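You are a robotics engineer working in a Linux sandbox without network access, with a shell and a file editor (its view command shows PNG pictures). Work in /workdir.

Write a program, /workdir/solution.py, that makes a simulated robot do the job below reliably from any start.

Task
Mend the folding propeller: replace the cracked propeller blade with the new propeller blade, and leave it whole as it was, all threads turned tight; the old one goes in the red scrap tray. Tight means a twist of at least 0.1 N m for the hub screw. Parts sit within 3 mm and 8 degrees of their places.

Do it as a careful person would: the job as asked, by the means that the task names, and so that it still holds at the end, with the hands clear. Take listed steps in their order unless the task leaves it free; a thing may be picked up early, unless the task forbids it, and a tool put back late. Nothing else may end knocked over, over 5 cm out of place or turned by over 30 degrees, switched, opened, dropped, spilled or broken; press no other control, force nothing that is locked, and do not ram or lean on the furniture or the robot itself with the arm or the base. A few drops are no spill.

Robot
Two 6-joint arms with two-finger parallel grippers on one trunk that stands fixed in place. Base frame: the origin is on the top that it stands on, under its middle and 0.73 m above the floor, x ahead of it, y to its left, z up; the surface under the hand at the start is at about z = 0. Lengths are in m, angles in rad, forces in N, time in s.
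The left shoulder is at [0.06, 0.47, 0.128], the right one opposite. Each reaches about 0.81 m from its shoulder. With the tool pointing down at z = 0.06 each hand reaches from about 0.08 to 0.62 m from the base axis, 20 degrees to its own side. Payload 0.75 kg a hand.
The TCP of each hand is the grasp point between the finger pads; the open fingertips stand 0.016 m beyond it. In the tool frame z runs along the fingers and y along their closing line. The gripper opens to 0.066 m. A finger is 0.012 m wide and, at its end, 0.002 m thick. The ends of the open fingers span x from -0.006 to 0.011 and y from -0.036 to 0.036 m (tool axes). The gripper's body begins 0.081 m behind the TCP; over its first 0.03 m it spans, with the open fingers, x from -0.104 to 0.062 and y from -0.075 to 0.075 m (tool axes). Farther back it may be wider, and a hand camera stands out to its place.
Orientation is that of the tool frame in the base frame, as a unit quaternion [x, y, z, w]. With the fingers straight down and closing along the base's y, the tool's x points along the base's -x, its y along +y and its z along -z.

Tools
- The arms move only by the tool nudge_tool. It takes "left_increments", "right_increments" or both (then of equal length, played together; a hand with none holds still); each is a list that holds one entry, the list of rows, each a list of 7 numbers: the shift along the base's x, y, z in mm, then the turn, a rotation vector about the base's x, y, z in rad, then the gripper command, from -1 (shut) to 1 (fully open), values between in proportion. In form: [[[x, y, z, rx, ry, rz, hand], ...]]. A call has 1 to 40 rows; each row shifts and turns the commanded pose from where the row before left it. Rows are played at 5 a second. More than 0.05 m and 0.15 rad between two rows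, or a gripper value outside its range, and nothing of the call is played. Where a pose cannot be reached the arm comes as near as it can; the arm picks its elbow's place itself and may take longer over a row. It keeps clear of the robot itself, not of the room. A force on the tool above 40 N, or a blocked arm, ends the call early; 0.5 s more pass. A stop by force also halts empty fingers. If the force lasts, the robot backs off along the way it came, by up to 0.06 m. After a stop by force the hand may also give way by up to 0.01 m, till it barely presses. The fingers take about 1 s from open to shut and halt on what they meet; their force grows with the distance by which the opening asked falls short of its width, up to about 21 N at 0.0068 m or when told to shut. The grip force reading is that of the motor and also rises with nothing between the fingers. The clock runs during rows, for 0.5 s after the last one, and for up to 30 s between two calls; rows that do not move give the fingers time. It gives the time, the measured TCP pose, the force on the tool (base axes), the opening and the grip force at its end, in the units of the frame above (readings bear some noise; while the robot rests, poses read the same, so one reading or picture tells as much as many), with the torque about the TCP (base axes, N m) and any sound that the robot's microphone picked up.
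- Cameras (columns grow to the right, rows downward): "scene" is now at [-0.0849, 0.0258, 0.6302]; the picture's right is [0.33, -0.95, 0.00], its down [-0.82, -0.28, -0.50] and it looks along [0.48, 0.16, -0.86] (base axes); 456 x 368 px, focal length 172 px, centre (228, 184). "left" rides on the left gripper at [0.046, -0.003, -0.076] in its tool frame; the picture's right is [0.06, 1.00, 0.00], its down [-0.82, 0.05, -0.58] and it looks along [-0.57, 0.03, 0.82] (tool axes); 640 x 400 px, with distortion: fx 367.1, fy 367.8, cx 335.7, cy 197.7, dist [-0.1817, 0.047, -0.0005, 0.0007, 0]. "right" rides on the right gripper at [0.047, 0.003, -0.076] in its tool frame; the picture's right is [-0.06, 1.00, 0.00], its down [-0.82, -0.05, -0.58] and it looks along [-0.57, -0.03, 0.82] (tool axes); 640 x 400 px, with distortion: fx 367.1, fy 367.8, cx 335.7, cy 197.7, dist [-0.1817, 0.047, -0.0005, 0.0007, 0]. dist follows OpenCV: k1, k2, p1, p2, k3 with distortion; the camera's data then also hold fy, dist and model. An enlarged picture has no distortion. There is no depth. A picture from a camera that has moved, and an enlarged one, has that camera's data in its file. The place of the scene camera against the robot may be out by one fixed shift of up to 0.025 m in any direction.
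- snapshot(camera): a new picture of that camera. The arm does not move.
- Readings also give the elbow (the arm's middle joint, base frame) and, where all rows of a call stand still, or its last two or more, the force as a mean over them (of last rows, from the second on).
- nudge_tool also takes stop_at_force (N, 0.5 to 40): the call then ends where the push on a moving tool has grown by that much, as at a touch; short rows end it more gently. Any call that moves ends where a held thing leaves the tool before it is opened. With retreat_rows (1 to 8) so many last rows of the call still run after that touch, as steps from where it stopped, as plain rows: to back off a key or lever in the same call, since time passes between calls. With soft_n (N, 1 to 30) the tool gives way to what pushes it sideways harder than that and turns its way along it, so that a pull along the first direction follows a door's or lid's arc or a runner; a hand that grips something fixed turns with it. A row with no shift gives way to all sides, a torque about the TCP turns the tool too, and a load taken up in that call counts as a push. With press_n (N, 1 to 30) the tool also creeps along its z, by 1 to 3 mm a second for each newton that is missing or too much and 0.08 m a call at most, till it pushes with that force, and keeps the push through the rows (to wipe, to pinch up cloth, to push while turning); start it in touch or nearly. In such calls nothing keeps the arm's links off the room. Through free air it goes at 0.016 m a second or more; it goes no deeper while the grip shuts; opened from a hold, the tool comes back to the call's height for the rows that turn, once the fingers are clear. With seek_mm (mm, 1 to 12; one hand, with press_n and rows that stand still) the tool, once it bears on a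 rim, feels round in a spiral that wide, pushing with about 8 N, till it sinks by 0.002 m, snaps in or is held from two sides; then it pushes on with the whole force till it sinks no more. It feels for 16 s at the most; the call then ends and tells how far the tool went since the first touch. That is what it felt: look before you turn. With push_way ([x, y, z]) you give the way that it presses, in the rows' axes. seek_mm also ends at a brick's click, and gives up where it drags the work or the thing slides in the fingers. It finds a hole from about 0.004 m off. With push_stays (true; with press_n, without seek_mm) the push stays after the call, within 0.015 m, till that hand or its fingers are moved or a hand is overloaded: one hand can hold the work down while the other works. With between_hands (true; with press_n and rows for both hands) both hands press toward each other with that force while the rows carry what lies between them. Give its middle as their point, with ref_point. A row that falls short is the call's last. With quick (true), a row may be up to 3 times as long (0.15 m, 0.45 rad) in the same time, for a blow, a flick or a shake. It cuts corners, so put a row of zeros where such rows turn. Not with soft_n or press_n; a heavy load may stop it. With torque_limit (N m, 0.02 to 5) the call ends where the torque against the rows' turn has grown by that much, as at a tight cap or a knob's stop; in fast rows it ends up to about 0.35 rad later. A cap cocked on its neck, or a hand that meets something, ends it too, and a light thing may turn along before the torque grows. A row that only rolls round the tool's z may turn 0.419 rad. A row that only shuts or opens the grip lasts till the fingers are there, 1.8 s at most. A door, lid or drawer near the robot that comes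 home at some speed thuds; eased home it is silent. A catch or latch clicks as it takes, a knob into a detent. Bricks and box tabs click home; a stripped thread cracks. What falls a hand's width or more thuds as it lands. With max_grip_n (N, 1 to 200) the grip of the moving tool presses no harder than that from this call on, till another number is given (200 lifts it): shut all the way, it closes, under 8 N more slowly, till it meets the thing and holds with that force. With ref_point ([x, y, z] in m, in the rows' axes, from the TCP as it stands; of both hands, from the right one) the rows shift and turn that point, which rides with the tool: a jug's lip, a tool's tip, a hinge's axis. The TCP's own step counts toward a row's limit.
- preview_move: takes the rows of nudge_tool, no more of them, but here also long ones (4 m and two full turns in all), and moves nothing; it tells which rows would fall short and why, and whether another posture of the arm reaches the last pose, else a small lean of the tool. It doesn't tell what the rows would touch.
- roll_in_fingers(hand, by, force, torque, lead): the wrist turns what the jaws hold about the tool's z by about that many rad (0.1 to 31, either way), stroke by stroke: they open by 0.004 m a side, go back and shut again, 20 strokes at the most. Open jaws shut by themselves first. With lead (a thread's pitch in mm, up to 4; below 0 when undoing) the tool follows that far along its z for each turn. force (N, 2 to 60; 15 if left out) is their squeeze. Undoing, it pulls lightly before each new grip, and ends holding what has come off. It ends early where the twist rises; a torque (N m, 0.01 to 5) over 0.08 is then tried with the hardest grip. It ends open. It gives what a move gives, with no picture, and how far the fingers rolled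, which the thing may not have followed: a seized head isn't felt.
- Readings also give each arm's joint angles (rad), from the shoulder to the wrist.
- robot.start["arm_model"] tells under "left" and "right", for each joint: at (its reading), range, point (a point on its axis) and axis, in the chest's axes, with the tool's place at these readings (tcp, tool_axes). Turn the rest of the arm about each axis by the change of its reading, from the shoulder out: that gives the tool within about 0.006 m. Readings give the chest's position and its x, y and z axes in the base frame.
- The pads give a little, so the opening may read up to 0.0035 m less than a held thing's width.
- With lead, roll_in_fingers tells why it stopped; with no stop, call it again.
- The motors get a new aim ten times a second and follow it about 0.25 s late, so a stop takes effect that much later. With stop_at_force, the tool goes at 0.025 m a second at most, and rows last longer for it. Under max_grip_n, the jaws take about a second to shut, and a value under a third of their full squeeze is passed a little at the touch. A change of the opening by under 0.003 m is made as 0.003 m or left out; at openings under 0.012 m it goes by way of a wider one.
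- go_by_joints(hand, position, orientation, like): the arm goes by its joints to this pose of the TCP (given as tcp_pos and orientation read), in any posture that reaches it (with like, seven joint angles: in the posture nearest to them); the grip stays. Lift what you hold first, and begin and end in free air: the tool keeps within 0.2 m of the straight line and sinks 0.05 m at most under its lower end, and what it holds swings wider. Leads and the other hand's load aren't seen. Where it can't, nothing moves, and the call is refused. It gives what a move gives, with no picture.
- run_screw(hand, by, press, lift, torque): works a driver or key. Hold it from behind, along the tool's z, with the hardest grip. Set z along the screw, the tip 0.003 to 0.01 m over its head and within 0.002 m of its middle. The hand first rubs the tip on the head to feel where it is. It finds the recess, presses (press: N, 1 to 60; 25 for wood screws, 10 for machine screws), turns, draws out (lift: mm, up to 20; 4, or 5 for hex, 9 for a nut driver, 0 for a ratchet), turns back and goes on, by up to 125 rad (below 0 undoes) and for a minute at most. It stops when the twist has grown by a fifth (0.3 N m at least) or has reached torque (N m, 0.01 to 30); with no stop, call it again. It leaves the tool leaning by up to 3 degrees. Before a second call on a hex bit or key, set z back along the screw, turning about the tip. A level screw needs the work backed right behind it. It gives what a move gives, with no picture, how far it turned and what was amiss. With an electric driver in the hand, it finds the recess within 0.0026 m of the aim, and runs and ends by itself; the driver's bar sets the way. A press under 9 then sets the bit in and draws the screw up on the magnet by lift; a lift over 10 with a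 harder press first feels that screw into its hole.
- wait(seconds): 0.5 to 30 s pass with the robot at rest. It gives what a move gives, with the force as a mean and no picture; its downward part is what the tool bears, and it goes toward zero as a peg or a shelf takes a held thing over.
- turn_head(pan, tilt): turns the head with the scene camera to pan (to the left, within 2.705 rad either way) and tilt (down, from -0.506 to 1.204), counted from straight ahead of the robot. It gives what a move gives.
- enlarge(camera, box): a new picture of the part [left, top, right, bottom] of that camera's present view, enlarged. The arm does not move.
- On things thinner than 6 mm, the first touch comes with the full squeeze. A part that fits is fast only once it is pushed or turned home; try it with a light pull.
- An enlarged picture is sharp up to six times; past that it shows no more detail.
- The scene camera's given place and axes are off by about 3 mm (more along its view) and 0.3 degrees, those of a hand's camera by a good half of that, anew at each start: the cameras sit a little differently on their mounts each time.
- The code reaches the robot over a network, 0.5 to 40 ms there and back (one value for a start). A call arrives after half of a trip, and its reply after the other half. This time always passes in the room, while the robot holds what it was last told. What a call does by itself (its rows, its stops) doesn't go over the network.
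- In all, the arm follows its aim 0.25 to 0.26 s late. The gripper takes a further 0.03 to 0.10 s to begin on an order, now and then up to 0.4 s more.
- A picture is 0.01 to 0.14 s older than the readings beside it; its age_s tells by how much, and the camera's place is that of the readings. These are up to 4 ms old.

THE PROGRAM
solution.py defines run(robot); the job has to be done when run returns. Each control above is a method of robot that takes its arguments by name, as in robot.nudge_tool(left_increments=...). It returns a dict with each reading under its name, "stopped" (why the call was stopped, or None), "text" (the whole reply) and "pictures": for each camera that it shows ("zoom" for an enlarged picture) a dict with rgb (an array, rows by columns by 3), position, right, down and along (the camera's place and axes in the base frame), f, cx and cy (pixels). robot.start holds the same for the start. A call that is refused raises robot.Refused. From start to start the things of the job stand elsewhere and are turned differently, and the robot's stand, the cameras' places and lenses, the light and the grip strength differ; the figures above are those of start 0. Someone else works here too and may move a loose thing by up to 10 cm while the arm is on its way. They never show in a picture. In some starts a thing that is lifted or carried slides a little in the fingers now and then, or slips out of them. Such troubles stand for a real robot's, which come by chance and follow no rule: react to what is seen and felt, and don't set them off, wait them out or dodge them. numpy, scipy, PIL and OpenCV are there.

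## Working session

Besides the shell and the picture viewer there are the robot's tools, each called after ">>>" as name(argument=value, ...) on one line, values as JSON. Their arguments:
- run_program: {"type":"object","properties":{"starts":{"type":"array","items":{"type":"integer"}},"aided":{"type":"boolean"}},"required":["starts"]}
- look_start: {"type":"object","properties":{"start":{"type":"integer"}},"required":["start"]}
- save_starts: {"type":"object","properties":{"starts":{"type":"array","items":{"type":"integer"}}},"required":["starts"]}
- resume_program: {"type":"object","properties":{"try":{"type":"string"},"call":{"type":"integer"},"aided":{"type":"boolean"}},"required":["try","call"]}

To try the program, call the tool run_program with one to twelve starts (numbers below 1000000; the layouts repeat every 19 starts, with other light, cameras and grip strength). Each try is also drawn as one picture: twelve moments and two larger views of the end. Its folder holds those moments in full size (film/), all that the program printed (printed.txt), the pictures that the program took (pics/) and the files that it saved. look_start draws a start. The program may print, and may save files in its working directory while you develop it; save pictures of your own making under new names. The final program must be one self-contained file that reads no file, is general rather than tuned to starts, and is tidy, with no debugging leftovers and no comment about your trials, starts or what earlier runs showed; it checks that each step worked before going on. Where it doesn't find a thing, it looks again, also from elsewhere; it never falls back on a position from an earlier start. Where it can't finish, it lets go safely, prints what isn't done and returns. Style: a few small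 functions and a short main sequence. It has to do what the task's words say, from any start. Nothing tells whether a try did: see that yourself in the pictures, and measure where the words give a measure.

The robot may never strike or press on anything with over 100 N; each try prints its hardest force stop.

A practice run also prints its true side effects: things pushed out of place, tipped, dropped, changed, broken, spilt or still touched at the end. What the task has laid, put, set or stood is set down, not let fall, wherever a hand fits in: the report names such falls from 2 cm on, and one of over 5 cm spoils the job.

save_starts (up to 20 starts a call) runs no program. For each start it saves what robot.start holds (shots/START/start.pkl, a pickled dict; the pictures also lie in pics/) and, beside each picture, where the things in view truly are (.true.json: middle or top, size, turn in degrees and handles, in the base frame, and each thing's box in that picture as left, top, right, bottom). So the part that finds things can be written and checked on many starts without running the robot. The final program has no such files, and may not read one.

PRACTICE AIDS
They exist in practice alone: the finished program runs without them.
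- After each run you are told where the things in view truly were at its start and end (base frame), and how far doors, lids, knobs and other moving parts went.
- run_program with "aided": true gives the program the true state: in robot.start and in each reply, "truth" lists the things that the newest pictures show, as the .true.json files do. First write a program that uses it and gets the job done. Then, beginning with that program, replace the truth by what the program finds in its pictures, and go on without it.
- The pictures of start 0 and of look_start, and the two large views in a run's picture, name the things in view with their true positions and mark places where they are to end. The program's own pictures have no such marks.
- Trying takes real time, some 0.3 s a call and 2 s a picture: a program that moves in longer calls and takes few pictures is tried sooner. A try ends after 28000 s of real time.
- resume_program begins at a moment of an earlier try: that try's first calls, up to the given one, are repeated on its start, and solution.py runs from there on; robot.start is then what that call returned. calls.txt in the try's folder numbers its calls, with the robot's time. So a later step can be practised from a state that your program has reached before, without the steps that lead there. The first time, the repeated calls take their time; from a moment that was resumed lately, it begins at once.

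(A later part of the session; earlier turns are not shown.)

```bash
cd /workdir && ls && wc -l core.py models.py job.py dev.py
```

```text
core.py
core_v1.py
dev.py
drv.py
e.py
e_drv.py
e_fing.py
e_full.py
fin
job.py
job_v1.py
job_v2.py
layouts.pkl
lg
lib0.py
lib1.py
lib2.py
mk
models.py
pics
runs
shots
solution.py
start0
t1.py
t2.py
t3.py
tools
  609 core.py
   47 models.py
  647 job.py
   98 dev.py
 1401 total
```

```bash
cd /workdir && cat core.py
```

```text
"""Mend the folding propeller.  Lengths are in mm, angles in rad, poses are 4 x 4 matrices."""
from collections import namedtuple
from copy import copy
from functools import cached_property
from itertools import islice

import cv2
import numpy as np
from numpy.linalg import inv, norm, solve
from scipy.linalg import block_diag
from scipy.ndimage import map_coordinates, maximum_filter1d
from scipy.spatial.transform import Rotation


class Failure(Exception):
    """A step did not work and cannot be retried."""


class Mishap(Failure):
    """A step did not work, but may when tried again."""


# ---------------------------------------------------------------- geometry

def pose(place=(0, 0, 0), turn=(0, 0, 0)):
    T = np.eye(4)
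    T[:3, :3] = Rotation.from_rotvec(turn).as_matrix()
    T[:3, 3] = place
    return T


def frame(place, axes):
    return pose(place, Rotation.from_matrix(np.transpose(axes)).as_rotvec())


def flat(x, y, z=0, yaw=0):
    return pose((x, y, z), (0, 0, yaw))


def down(x, y, z, yaw=0, pitch=0):
    """A tool pose with the fingers down; the camera looks along the yaw."""
    return flat(x, y, z, yaw) @ pose(turn=(0, np.pi + pitch, 0))


def above(T, height):
    return flat(0, 0, height) @ T


def apply(T, points):
    return np.asarray(points, float) @ T[:3, :3].T + T[:3, 3]


def minus(A, B):
    """The shift and the turn, in base axes, that take B to A."""
    return np.r_[A[:3, 3] - B[:3, 3], Rotation.from_matrix(A[:3, :3] @ B[:3, :3].T).as_rotvec()]


def plus(T, step):
    moved = pose(turn=step[3:]) @ T
    moved[:3, 3] = T[:3, 3] + step[:3]
    return moved


def yaw_of(T):
    return np.arctan2(T[1, 0], T[0, 0])


def wrap(angle):
    return (angle + np.pi) % (2 * np.pi) - np.pi


def adjoint(T):
    """Turns small motions in T's own axes into twists about the base origin."""
    R = T[:3, :3]
    return np.block([[R, np.cross(T[:3, 3], R.T).T], [np.zeros((3, 3)), R]])


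def lathe(profile, x=0, y=0, n=48):
    angle = np.arange(n) * 2 * np.pi / n
    return np.vstack([np.c_[x + r * np.cos(angle), y + r * np.sin(angle), np.full(n, z)] for r, z in profile])


def grid(xs, ys, zs):
    return np.array([(x, y, z) for x in xs for y in ys for z in zs], float)


# ---------------------------------------------------------------- what is known of poses

class Belief:
    """One Kalman filter over the errors of the arms, the cameras and the things."""

    def __init__(self):
        self.cov = np.zeros((0, 0))
        self.members = []

    def enrol(self, member, sigma):
        member.slot = np.arange(len(sigma)) + len(self.cov)
        self.cov = block_diag(self.cov, np.diag(np.square(sigma)))
        self.members.append(member)

    def fade(self, slot, keep, sigma):
        self.cov[slot] *= keep
        self.cov[:, slot] *= keep
        self.cov[slot, slot] += np.square(sigma)

    def correct(self, step):
        for member in self.members:
            member.correct(step[member.slot])


class Body:
    """A rigid thing whose uncertain pose rides on a parent: the table, an arm or another body."""

    def __init__(self, belief, name='', outlines=(), marks=(), seat=None, grip=None):
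        self.belief, self.name, self.outlines, self.marks = belief, name, outlines, marks
        self.seat, self.grip, self.parent, self.local = seat, grip, None, pose()
        belief.enrol(self, np.zeros(6))

    def put(self, local, sigma, parent=None):
        self.parent, self.local = parent, local
        self.belief.fade(self.slot, 0, sigma)

    def correct(self, step):
        self.local = self.local @ pose(step[:3], step[3:])

    @property
    def pose(self):
        return self.parent.pose @ self.local if self.parent else self.local

    def twists(self):
        G = self.parent.twists() if self.parent else np.zeros((6, len(self.belief.cov)))
        G[:, self.slot] = adjoint(self.pose)
        return G


def lying(shift, turn):
    """The uncertainty of a thing that rests on a level surface."""
    return shift, shift, .3, .002, .002, turn


# ---------------------------------------------------------------- pictures

MAT_COLOUR = np.array([.285, .385, .33])
EDGE_CHANNELS = dict(light=(1, 1, 1), dark=(-1, -1, -1), any=(1, 1, 1), orange=(2, 0, -2),
                     red=(2, -2, 0), blue=(0, -4, 4), solid=(5, -6, 1))


def white_balance(rgb):
    """Channel gains that give the green mat its usual colour."""
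    pixels = rgb.reshape(-1, 3) + 1.
    mat = np.median(pixels[(pixels[:, 1] > 1.12 * pixels[:, 0]) & (pixels[:, 1] > pixels[:, 2])], axis=0)
    return MAT_COLOUR * mat.sum() / mat


class View:
    """A picture and the camera body that took it."""

    def __init__(self, picture, eye, gains):
        self.eye, self.dist = eye, picture.get('dist')
        self.focal = np.array([picture['f'], picture.get('fy', picture['f'])])
        self.centre = np.array([picture['cx'], picture['cy']]) - .5
        self.image = cv2.GaussianBlur((picture['rgb'] * gains).astype(np.float32), (0, 0), .7)
        self.size = np.array(self.image.shape[1::-1])
        self.clear = np.zeros(self.image.shape[:2], np.uint8)
        self.clear[2:-2, 2:-2] = 1

    def without(self, hulls):
        """The same view with the parts behind these hulls left out."""
        view = copy(self)
        view.clear = self.clear.copy()
        for hull in hulls:
            cv2.fillPoly(view.clear, [self.pixels(self.rim(hull)[0], 1.3).astype(np.int32)], 0)
        return view

    def pixels(self, P, limit=2.):
        """Pixels of points that are given in the camera's axes."""
        x = P[..., :2] / np.maximum(P[..., 2:], 1)
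        if self.dist is not None:
            k1, k2, p1, p2, _ = self.dist
            a, b = x[..., :1], x[..., 1:]
            r2 = np.minimum(a * a + b * b, limit ** 2)
            skew = np.concatenate([2 * p1 * a * b + p2 * (r2 + 2 * a * a), p1 * (r2 + 2 * b * b) + 2 * p2 * a * b], -1)
            x = x * (1 + k1 * r2 + k2 * r2 * r2) + skew
        return x * self.focal + self.centre

    def project(self, points):
        return self.pixels(apply(inv(self.eye.pose), points))

    def shows(self, u):
        return map_coordinates(self.clear, [u[..., 1], u[..., 0]], order=0) > 0

    def rim(self, hull, step=5):
        """Points along the silhouette of a convex hull, and its tangents, in the camera's axes."""
        P = apply(inv(self.eye.pose), hull)
        P[:, 2] = np.maximum(P[:, 2], 5)
        u = (P[:, :2] / P[:, 2:] * self.focal).astype(np.float32)
        ring = cv2.convexHull(u, returnPoints=False).ravel()
        length = norm(u[np.roll(ring, -1)] - u[ring], axis=1) + 1e-6
        ends = np.cumsum(length)
        count = int(np.clip(ends[-1] / step, 12, 400))
        along = (np.arange(count) + .5) * ends[-1] / count
        i = np.searchsorted(ends, along)
        A, B, w = P[ring[i]], P[np.roll(ring, -1)[i]], ((ends[i] - along) / length[i])[:, None]
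        w = w / A[:, 2:] / (w / A[:, 2:] + (1 - w) / B[:, 2:])
        return A * w + B * (1 - w), B - A

    def outline(self, hull):
        """The visible silhouette: its points in space, their pixels and their outward normals."""
        P, tangent = self.rim(hull)
        u = self.pixels(P)
        t = self.pixels(P + 1e-4 * tangent) - u
        t /= norm(t, axis=1, keepdims=True) + 1e-12
        seen = self.shows(u)
        return apply(self.eye.pose, P[seen]), u[seen], np.c_[t[:, 1], -t[:, 0]][seen]

    @cached_property
    def channels(self):
        level = cv2.blur(self.image.sum(2), (41, 41)) + 60
        return {name: self.image @ np.float32(mix) / level for name, mix in EDGE_CHANNELS.items()}

    @cached_property
    def colours(self):
        """How much each pixel looks like each colour, from 0 to 1."""
        r, g, b = np.moveaxis(self.image / (self.image.sum(2, keepdims=True) + 15), 2, 0)
        mat = np.minimum((g - r - .03) / .04, (g - b) / .025)
        raw = dict(mat=mat, solid=1 - mat, blue=(b - g - .02) / .04, grey=(.07 - np.abs(r - g)) / .03,
                   orange=np.minimum((r - g - .06) / .08, (g - b - .04) / .05),
                   red=np.minimum((r - g - .12) / .1, (.13 - g + b) / .05),
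                   pale=np.minimum(1 - mat, (.12 - r + g) / .04))
        return {name: np.clip(value, 0, 1) for name, value in raw.items()}

    def chart(self, colour, xs, ys, z):
        """A map of one colour on a level plane; what is hidden counts as half."""
        u = self.project(np.dstack([*np.meshgrid(xs, ys, indexing='ij'), np.full((len(xs), len(ys)), z)]))
        value = map_coordinates(self.colours[colour], [u[..., 1], u[..., 0]], order=1)
        return np.where(self.shows(u), value, .5).astype(np.float32)

    def circles(self, centres, radii, n):
        """The log of the brightness at n points of level circles round each centre."""
        u = self.project(np.reshape(centres, (-1, 1, 3)) + lathe([(r, 0) for r in radii], n=n))
        level = map_coordinates(self.image.sum(2), [u[..., 1], u[..., 0]], order=1, mode='nearest')
        return np.log(level + 30).reshape(-1, len(radii), n)

    def edges(self, channel, u, normal, reach):
        """The strongest fitting edge along each normal, and whether there is one."""
        s = np.arange(-reach - 1, reach + 1.01, .5)
        line = u[:, None] + s[:, None] * normal[:, None]
        profile = map_coordinates(self.channels[channel], [line[..., 1], line[..., 0]], order=1, mode='nearest')
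        drop, s = (profile[:, :-4] - profile[:, 4:]) * self.shows(line[:, 2:-2]), s[2:-2]
        if channel == 'any':
            drop = np.abs(drop)
        k = np.clip((drop * (1 - .4 * (s / reach) ** 2)).argmax(1), 1, len(s) - 2)
        a, b, c = (drop[np.arange(len(u)), k + i] for i in (-1, 0, 1))
        offset = s[k] + .5 * np.clip(.5 * (a - c) / np.minimum(a - 2 * b + c, -1e-9), -1, 1)
        return offset, (b > .04) & (np.abs(s[k]) < reach - .6)

    def best_shift(self, outlines, radius):
        """The shift in pixels at which the outlines lie best on the picture's edges."""
        step = max(1, radius // 30)
        shifts = np.arange(-radius, radius + 1, step)
        score = np.zeros((len(shifts), len(shifts)))
        for channel in {channel for _, channel in outlines}:
            slope = np.array(np.gradient(cv2.GaussianBlur(self.channels[channel], (0, 0), .7 * step + .3)))
            slope *= self.clear / (norm(slope, axis=0) + .02 / step)
            gy, gx = np.pad(slope, ((0, 0), (radius, radius), (radius, radius)))
            for hull in (hull for hull, name in outlines if name == channel):
                _, u, normal = self.outline(hull)
                for (x, y), (nx, ny) in zip(np.round(u).astype(int), normal):
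                    window = np.s_[y:y + 2 * radius + 1:step, x:x + 2 * radius + 1:step]
                    drop = -gx[window] * nx - gy[window] * ny
                    score += (drop if channel == 'any' else np.maximum(drop, 0)) ** 4
        row, column = np.unravel_index(score.argmax(), score.shape)
        return np.array([shifts[column], shifts[row]])


def placed(body, outlines):
    return [(apply(body.pose, hull), channel) for hull, channel in outlines]


def pixel_slopes(view, points):
    """How the pixels of points move with a twist about the base origin: n x 2 x 6."""
    u = view.project(points)
    slope = np.stack([(view.project(points + 1e-3 * axis) - u) / 1e-3 for axis in np.eye(3)], -1)
    return np.concatenate([slope, np.cross(points[:, None], slope)], -1)


def fit(view, body, outlines=None, least=.4):
    """Corrects the belief so that the body's outlines match the picture; tells whether they do."""
    belief, outlines = body.belief, outlines or body.outlines
    total, share = np.zeros(len(belief.cov)), 0
    middle = apply(body.pose, [np.vstack([hull for hull, _ in outlines]).mean(0)])
    slope = pixel_slopes(view, middle)[0] @ (body.twists() - view.eye.twists())
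    radius = int(min(3 * np.sqrt(np.diag(slope @ belief.cov @ slope.T).max()) + 4, 110))
    shift = view.best_shift(placed(body, outlines), radius)
    pixel = max(.6, .25 * view.focal[0] / norm(middle - view.eye.pose[:3, 3]))
    for reach in [r for r in (20, 14, 9) if r < radius / 3] + [max(r, 2 + pixel) for r in (6, 4, 3, 2.5)]:
        found, count = [], 0
        for hull, channel in placed(body, outlines):
            points, u, normal = view.outline(hull)
            offset, good = view.edges(channel, u + shift, normal, reach)
            found.append(np.c_[points, normal, offset + normal @ shift][good])
            count += len(u)
        found = np.vstack(found)
        if len(found) < 8:
            share = 0
            break
        A = np.einsum('ni,nij->nj', found[:, 3:5], pixel_slopes(view, found[:, :3]))
        G = body.twists() - view.eye.twists()
        spread, wanted = G @ belief.cov @ G.T, found[:, 5] + A @ G @ total
        miss, shift = found[:, 5] - found[:, 3:5] @ shift, np.zeros(2)
        for scale in np.geomspace(reach, max(reach / 6, .6, pixel / 2), 8):
            weight = (1 + (miss / scale) ** 2) ** -2 / pixel ** 2 * min(.5, 30 / len(found))
            info = A.T @ (A * weight[:, None])
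            gain = belief.cov @ G.T @ inv(np.eye(6) + info @ spread)
            step = gain @ A.T @ (weight * wanted)
            miss = wanted - A @ G @ step
        belief.correct(step - total)
        total, share = step, np.sum(np.abs(miss) < .4 + pixel) / count
    if share >= least:
        belief.cov -= gain @ info @ G @ belief.cov
        belief.cov = (belief.cov + belief.cov.T) / 2
    else:
        belief.correct(-total)
    return share >= least


def find(view, marks, centre, radius, yaws=np.arange(-np.pi, np.pi, .035), cell=2):
    """Searches a square of the table for a thing's colour marks; gives the best pose and its score."""
    margin = int(max(norm(points[:, :2], axis=1).max() for points, _ in marks) / cell) + 1
    side = 2 * int(radius / cell) + 1
    offsets = (np.arange(side + 2 * margin) - margin - side // 2) * cell
    xs, ys = centre[0] + offsets, centre[1] + offsets
    charts = [view.chart(colour, xs, ys, points[0, 2]) for points, colour in marks]
    best = (0, 0, 0, 0)
    for yaw in yaws:
        score = 1
        for chart, (points, _) in zip(charts, marks):
            cells = np.round(apply(flat(0, 0, 0, yaw), points)[:, :2] / cell).astype(int) + margin
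            score = score * sum(chart[i:i + side, j:j + side] for i, j in cells) / len(cells)
        i, j = np.unravel_index(score.argmax(), score.shape)
        best = max(best, (score[i, j], xs[i + margin], ys[j + margin], yaw))
    return flat(best[1], best[2], 0, best[3]), best[0] ** (1 / len(charts))


def camera_pose(picture):
    return frame(1000 * np.array(picture['position']), [picture[k] for k in ('right', 'down', 'along')])


def zoom_box(view, point, width):
    """The part of a full view that spans so many mm around a point."""
    half = width / 2 * view.focal[0] / norm(point - view.eye.pose[:3, 3]) * view.size / view.size[0]
    half = half * np.clip(half[0], view.size[0] / 12, view.size[0] / 2) / half[0]
    middle = np.clip(view.project(point), half, view.size - half)
    return [int(a) for a in np.r_[middle - half, middle + half]]


class Head:
    """The scene camera."""

    def __init__(self, robot, belief):
        self.robot, self.eye = robot, Body(belief)
        robot.turn_head(pan=0, tilt=.95)
        picture = self.robot.snapshot(camera='scene')['pictures']['scene']
        self.eye.put(camera_pose(picture), (14, 14, 14, .006, .006, .006))
        self.gains = white_balance(picture['rgb'])
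        self.wide = View(picture, self.eye, self.gains)

    def look(self, point, width):
        picture = self.robot.enlarge(camera='scene', box=zoom_box(self.wide, point, width))['pictures']['zoom']
        return View(picture, self.eye, self.gains)


# ---------------------------------------------------------------- arms

JOINTS = [0, 1, 3, 4, 5, 6]
SAG, FRICTION_BAND = np.array([[0, -10, -8, 0, 2, 0], [1.8, 12, 9, 2.6, 3, 2]]) / 1000
JITTER = np.array([.7, 1.5, 1.5, 1, 1, 1]) / 1000
OFFSET_SIGMA = np.array([.035, .025, .025, .04, .05, .04])
FLEX_SIGMA = np.array([2, 3, 3, 4, 5, 4]) / 1000
FULL_OPEN = 66
JOINT_MARGIN = np.array([.02, .1, .2, .1, .08, .05])
STRAIGHT_ELBOW, WRIST = .45, np.array([0, 0, -200, 1])


def finger(gap, side, length, margin=0):
    """The hull of one finger, in the tool's axes, from its tip back by so many mm."""
    return np.vstack([grid((-1.3 - .3 * back - margin, 9 + .185 * back + margin),
                           side * (gap / 2 + np.array([.07 * back - margin, 1.6 + .4 * back + margin])),
                           [16 - back]) for back in (0, length)])


class Arm:
    """One arm.  q is what the motors read and offset what lies between q and the links.

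    A joint rests where its aim is q + sag, and moves once the aim is a friction band beyond that.
    """

    def __init__(self, robot, belief, side):
        self.robot, self.belief, self.side = robot, belief, side
        model, chest = robot.start['arm_model'][side], np.array(robot.start['chest position'])
        self.zero, self.limits = np.array(model['at'])[JOINTS], np.array(model['range'])[JOINTS]
        self.pivots = 1000 * (np.array(model['point'])[JOINTS] + chest)
        self.axes = np.array([axis / norm(axis) for axis in np.array(model['axis'])[JOINTS]])
        self.tool = frame(1000 * (model['tcp'] + chest), model['tool_axes'])
        self.error, self.sag, self.band, self.opening, self.heard = np.zeros(12), SAG, FRICTION_BAND, FULL_OPEN, ''
        belief.enrol(self, np.r_[OFFSET_SIGMA, FLEX_SIGMA])
        self.take(robot.start)
        self.aim, self.q_seen, self.lost = self.q + self.sag, self.q, True
        picture = robot.start['pictures'][side]
        self.eye, self.gains = Body(belief), white_balance(picture['rgb'])
        self.eye.put(inv(self.pose) @ camera_pose(picture), (2, 2, 2, .003, .003, .003), self)
        self.wide = View(picture, self.eye, self.gains)
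        self.limits[2, 0] = STRAIGHT_ELBOW
        self.limit_swing()

    def limit_swing(self):
        """Finds how far the shoulder may swing toward the trunk."""
        free, blocked = self.q[0], 2.
        for _ in range(8):
            swing = (free + blocked) / 2
            rows = self.rows([np.r_[angle, self.q[1:]] for angle in np.linspace(self.q[0], swing, 6)], [FULL_OPEN] * 6)
            if 'every row is in reach' in self.robot.preview_move(**{self.side + '_increments': [rows]}):
                free = swing
            else:
                blocked = swing
        self.limits[0, 1] = free

    def forward(self, q):
        """The tool pose at these joint angles, and each joint's twist."""
        T, twists = np.eye(4), []
        for pivot, axis, angle in zip(self.pivots, self.axes, q - self.zero):
            way = T[:3, :3] @ axis
            twists.append(np.r_[np.cross(apply(T, pivot), way), way])
            T = T @ pose(pivot, axis * angle) @ pose(-pivot)
        return T @ self.tool, np.transpose(twists)

    def jacobian(self, q, point=(0, 0, 0)):
        T, J = self.forward(q)
        T = T @ pose(point)
        return T, np.vstack([J[:3] + np.cross(J[3:].T, T[:3, 3]).T, J[3:]])

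    def inverse(self, T, q):
        scale = np.repeat([.001, 1], 3)
        for _ in range(40):
            now, J = self.jacobian(q)
            miss, J = minus(T, now) * scale, J * scale[:, None]
            if norm(miss) < 1e-6:
                break
            step = solve(J.T @ J + 1e-5 * np.eye(6), J.T @ miss)
            q = q + step / max(1, np.abs(step).max() / .3)
        return q

    def correct(self, step):
        self.error = self.error + step

    @property
    def offset(self):
        return self.error[:6] + self.error[6:]

    @property
    def pose(self):
        return self.forward(self.q + self.offset)[0]

    def twists(self):
        G = np.zeros((6, len(self.belief.cov)))
        G[:, self.slot] = np.tile(self.forward(self.q + self.offset)[1], 2)
        return G

    def take(self, reply):
        self.reply, self.q = reply, np.array(reply[self.side + '_joint angles'])[JOINTS]
        self.gap, self.heard = 1000 * reply[self.side + '_finger_gap'], self.heard + str(reply.get('heard') or '')
        return reply

    def look(self, point=None, width=None, past_fingers=True):
        """A picture of the hand's camera, enlarged round a point if one is given."""
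        self.take(self.robot.wait(seconds=.5))
        if point is None:
            picture = self.robot.snapshot(camera=self.side)['pictures'][self.side]
        else:
            picture = self.robot.enlarge(camera=self.side, box=zoom_box(self.wide, point, width))['pictures']['zoom']
        keep = np.exp(-norm((self.q - self.q_seen) * [1, 1, 1, 1, 1, .3]) / .5 - .02)
        self.belief.fade(self.slot[6:], keep, FLEX_SIGMA * np.sqrt(1 - keep ** 2))
        self.error[6:] *= keep
        self.q_seen = self.q
        fingers = [apply(self.pose, finger(self.gap, side, 72, .7)) for side in (-1, 1) if past_fingers]
        return View(picture, self.eye, self.gains).without(fingers)

    def rows(self, aims, openings):
        poses = [self.forward(aim)[0] for aim in [self.aim, *aims]]
        return [[*map(float, minus(B, A)), float(np.clip(2 * opening / FULL_OPEN - 1, -1, 1))]
                for A, B, opening in zip(poses, poses[1:], openings)]

    def send(self, aims, openings=None, **options):
        """Plays a list of joint aims; gives the reason of an early stop, if any."""
        openings = openings or [self.opening] * len(aims)
        for i in range(0, len(aims), 40):
            rows = self.rows(aims[i:i + 40], openings[i:i + 40])
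            stop = self.take(self.robot.nudge_tool(**{self.side + '_increments': [rows]}, **options))['stopped']
            self.aim, self.opening = aims[i:i + 40][-1], openings[i:i + 40][-1]
            if stop:
                self.aim, self.lost = self.q + self.sag, True
                return stop
        return None

    def sync(self):
        """Sets the aim by the joints, in free air, after which it is known exactly."""
        self.aim, self.lost = self.q + self.sag, False
        T = self.forward(self.aim)[0]
        self.take(self.robot.go_by_joints(hand=self.side, position=list(T[:3, 3] / 1000),
                                          orientation=list(Rotation.from_matrix(T[:3, :3]).as_quat()),
                                          like=list(np.insert(self.aim, 2, 0))))

    def solve(self, T, q):
        return self.inverse(T, q + self.offset) - self.offset

    def plan(self, T, margin=1.):
        """The joint angles for a pose, or None where it is not in easy reach."""
        q = self.solve(T, np.array([.9, .2, 1.4, 0, 1.4, 0]))
        q[5] = wrap(q[5])
        room = margin * JOINT_MARGIN
        within = np.all((q > self.limits[:, 0] + room) & (q < self.limits[:, 1] - room))
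        return q if within and norm(minus(T, self.forward(q + self.offset)[0])) < .01 else None

    def may_reach(self, poses):
        """A quick first check of many poses, by the place of the wrist."""
        x, y, z = ((poses @ WRIST)[:, :3] - self.pivots[1]).T
        swing = np.arctan2(y, x) * self.axes[0, 2] - self.offset[0]
        return (swing < self.limits[0, 1] - JOINT_MARGIN[0]) & (norm([x, y, z], axis=0) < 580)

    def play(self, qs, free=True):
        """Runs through joint angles and rests at the last; moves in free air teach the sag and the friction."""
        start, way, aims = self.q, np.zeros(6), []
        for before, q in zip([start, *qs], qs):
            way = np.clip(way + (q - before) / .0006, -1, 1)
            aims.append(q + self.sag + way * self.band)
        stop = self.send(aims + aims[-1:] + [qs[-1] + self.sag])
        if free and not self.lost:
            miss = np.clip(qs[-1] - self.q, -.015, .015) * (np.abs(way) == 1) * [.4, .8, .8, .4, .4, .4]
            local = np.exp(-norm((self.q - start)[:3]) / .2) / 2
            self.sag = self.sag + miss * (1 - local)
            self.band = np.clip(self.band + miss * way * local, .3 * FRICTION_BAND, 2 * FRICTION_BAND)
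        return stop

    def line(self, T, step):
        A, qs = self.pose, [self.q]
        way = minus(T, A)
        count = int(np.ceil(max(norm(way[:3]) / step, norm(way[3:]) / .1, 1)))
        for share in np.arange(1, count + 1) / count:
            qs.append(self.solve(plus(A, way * share), qs[-1]))
        return qs[1:]

    def go(self, T, step=25):
        return self.play(self.line(T, step))

    def press(self, T, step=2):
        """Goes toward a pose that may lie beyond what the hand touches: each mm beyond makes about 0.75 N."""
        return self.play(self.line(T, step), free=False)

    def wiggle(self, size=3):
        """Circles the aim, which frees the joints from their friction and lets a part slide off a chamfer."""
        T = self.pose
        steps = [self.solve(flat(size * np.cos(a), size * np.sin(a)) @ T, self.q) - self.q for a in np.arange(8) * np.pi / 2]
        self.send([self.aim + step + np.sign(step) * self.band * .7 for step in steps] + [self.aim])

    def swing(self, T, step=30):
        """Goes to a pose in free air, at an even height and within the joints' limits."""
        q, height = self.plan(T, .3), self.pose[2, 3]
        if q is None:
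            raise Failure(f'the {self.side} arm cannot reach {T[:3, 3].round()}')
        poses = [self.forward(between)[0] for between in np.linspace(self.q, q, 9)]
        ways = np.array([minus(B, A) for A, B in zip(poses, poses[1:])])
        count = int(8 * max(norm(ways[:, :3], axis=1).max() / step, norm(ways[:, 3:], axis=1).max() / .11)) + 1
        qs = []
        for between, z in zip(np.linspace(self.q, q, count + 1), np.linspace(height, T[2, 3], count + 1)):
            there = self.forward(between + self.offset)[0]
            qs.append(self.solve(above(there, max(z - there[2, 3], 0)), between))
        stop = self.play(qs[1:])
        if stop or np.abs(self.q - q).max() > .06:
            raise Mishap(f'the {self.side} arm was held up on its way: {stop}')

    def trim(self, T, slack=1., point=(0, 0, 0), tries=3):
        """Closes in on a pose, each time with the few joints that do so best; tells whether it got there."""
        weight = 1 / (slack * np.array([.4, .4, 1.3, .015, .015, .007]))
        subsets = [[j for j in range(6) if bits >> j & 1] for bits in range(1, 64)]
        for attempt in range(tries + 1):
            now, J = self.jacobian(self.q + self.offset, point)
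            miss, J = minus(T @ pose(point), now) * weight, J * weight[:, None]
            if norm(miss) < 1.3 or attempt == tries or norm(miss[:3] / weight[:3]) > 15:
                return norm(miss) < 3
            options = []
            for use in subsets:
                step = np.zeros(6)
                step[use] = solve(J[:, use].T @ J[:, use] + np.eye(len(use)) / .03 ** 2, J[:, use].T @ miss)
                cost = norm(miss - J @ step) ** 2 + norm(step / .03) ** 2 + norm((J * JITTER)[:, use]) ** 2
                options.append((cost, tuple(step)))
            self.play([self.q + min(options)[1]])

    def roll(self, *moves, rate=.14, **options):
        """Turns the last joint alone through pairs of angle and opening."""
        aims, openings = [self.aim], []
        for angle, opening in moves:
            count = max(1, int(np.ceil(abs(angle) / rate)))
            aims += [aims[-1] + np.eye(6)[5] * angle * i / count for i in range(1, count + 1)]
            openings += [opening] * count
        return self.send(aims[1:], openings, **options)

    def jaws(self, opening, **options):
        self.send([self.aim], [opening], **options)
        return self.gap
```

```bash
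cd /workdir && cat models.py
```

```text
# ---------------------------------------------------------------- the things: convex hulls, each with its kind of edge

def aerofoil(profile):
    return np.vstack([grid([x], (-half, half), [z]) for x, half, z in profile])


def moved(T, outlines):
    return [(apply(T, hull), channel) for hull, channel in outlines]


def toned(outlines, channel):
    return [(hull, channel) for hull, _ in outlines]


BASE = [(grid((-30, 30), (-180, 180), (0, 6)), 'blue')] + [
    (lathe([(4.3, 8.4)], x, y), 'light') for x in (-19.5, 19.5) for y in (-110, 110)]
MOTOR = [(lathe([(32.5, 52), (32.5, 60.5), (31, 62)]), 'solid')]
RING = lathe([(11.4, 0), (12, .6), (12, 9.4), (11.4, 10)])
BARE_HUB = MOTOR + [(lathe([(3, 62), (3, 97), (1.9, 99)]), 'dark'), (RING + (0, 18, 62), 'dark')]
FORK = [(grid((13 * side, 17.5 * side), (-164, -152), (62, 70.5)), 'any') for side in (-1, 1)]
CAP = [(lathe([(26.7, 0), (26.7, 7.3), (14.5, 14.3)]), 'orange'),
       (lathe([(14, 14), (14, 25), (11.4, 31.2), (6.5, 34.3), (2, 36)]), 'orange')]
PLATE = [(lathe([(27, 0), (27, 3.3), (26.3, 4)]), 'any'), (lathe([(7.5, 4), (7.5, 15.5)]), 'any')]
SCREW = [(lathe([(5.25, 0), (5.25, 2.7), (4.4, 4)]), 'any')]
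TRAY = [(grid((-115, 115), (-37.5, 37.5), (0, 22)), 'red')]
BLADE = [(RING, 'any'), (lathe([(5.2, 10)]), 'any'),
         (aerofoil([(33, 12.2, 3.5), (43, 15.2, 3.5), (58, 16.5, 3), (76, 16.3, 3), (104, 14.2, 2.5), (125, 12.2, 2),
                    (150, 8.6, 2), (162, 5.9, 1.5), (168, 1.5, 1.5)]), 'any')]
LOOSE_BLADE = toned(BLADE[::2], 'solid') + BLADE[1:2]

CAP_SEAT, PLATE_SEAT, BLADE_SEAT = flat(0, 0, 75), flat(0, 0, 72, np.pi / 2), flat(0, -18, 62, -np.pi / 2)
JIG_TOP = np.vstack([lathe([(32.5, 62), (3, 99)], n=12), grid((-17, 17), np.r_[-180:181:20], [72])])

# Points of a thing and round it, with the colour that each group shows.
JIG_MARKS = [(grid((-24, -18), np.r_[-150:-59:15, 60:151:15], [6]), 'blue'), (lathe([(10, 88), (20, 88)], n=8), 'orange'),
             (grid([-42], np.r_[-170:171:20], [0]), 'mat')]
TRAY_MARKS = [(grid(np.r_[-108:109:18], (-28, 0, 28), [15]), 'red'), (grid((-130, 130), (-20, 0, 20), [15]), 'mat')]
CAP_MARKS = [(lathe([(10, 10), (20, 10)], n=12), 'orange'), (lathe([(42, 0)], n=16), 'mat')]
PLATE_MARKS = [(lathe([(10, 4), (22, 4)], n=12), 'grey'), (lathe([(34, 2)], n=16), 'mat')]
BLADE_MARKS = [(lathe([(8.5, 10)], n=10), 'solid'),
               (np.vstack([grid(np.r_[18:140:12], [0], [4]), grid((60, 80, 100), (-10, 10), [4])]), 'solid'),
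               (np.vstack([grid(np.r_[0:161:20], (-24, 24), [4]), grid((-22, 178), (-8, 0, 8), [4]),
                           grid([20], (-15, 15), [4])]), 'mat')]
SCRAP_MARKS = [(BLADE_MARKS[1][0] + (0, 0, 4), 'grey'), (grid(np.r_[0:161:20], (-26, 26), [8]), 'red')]
TIP = grid((146, 152, 158), (-3, 3), [3])
```

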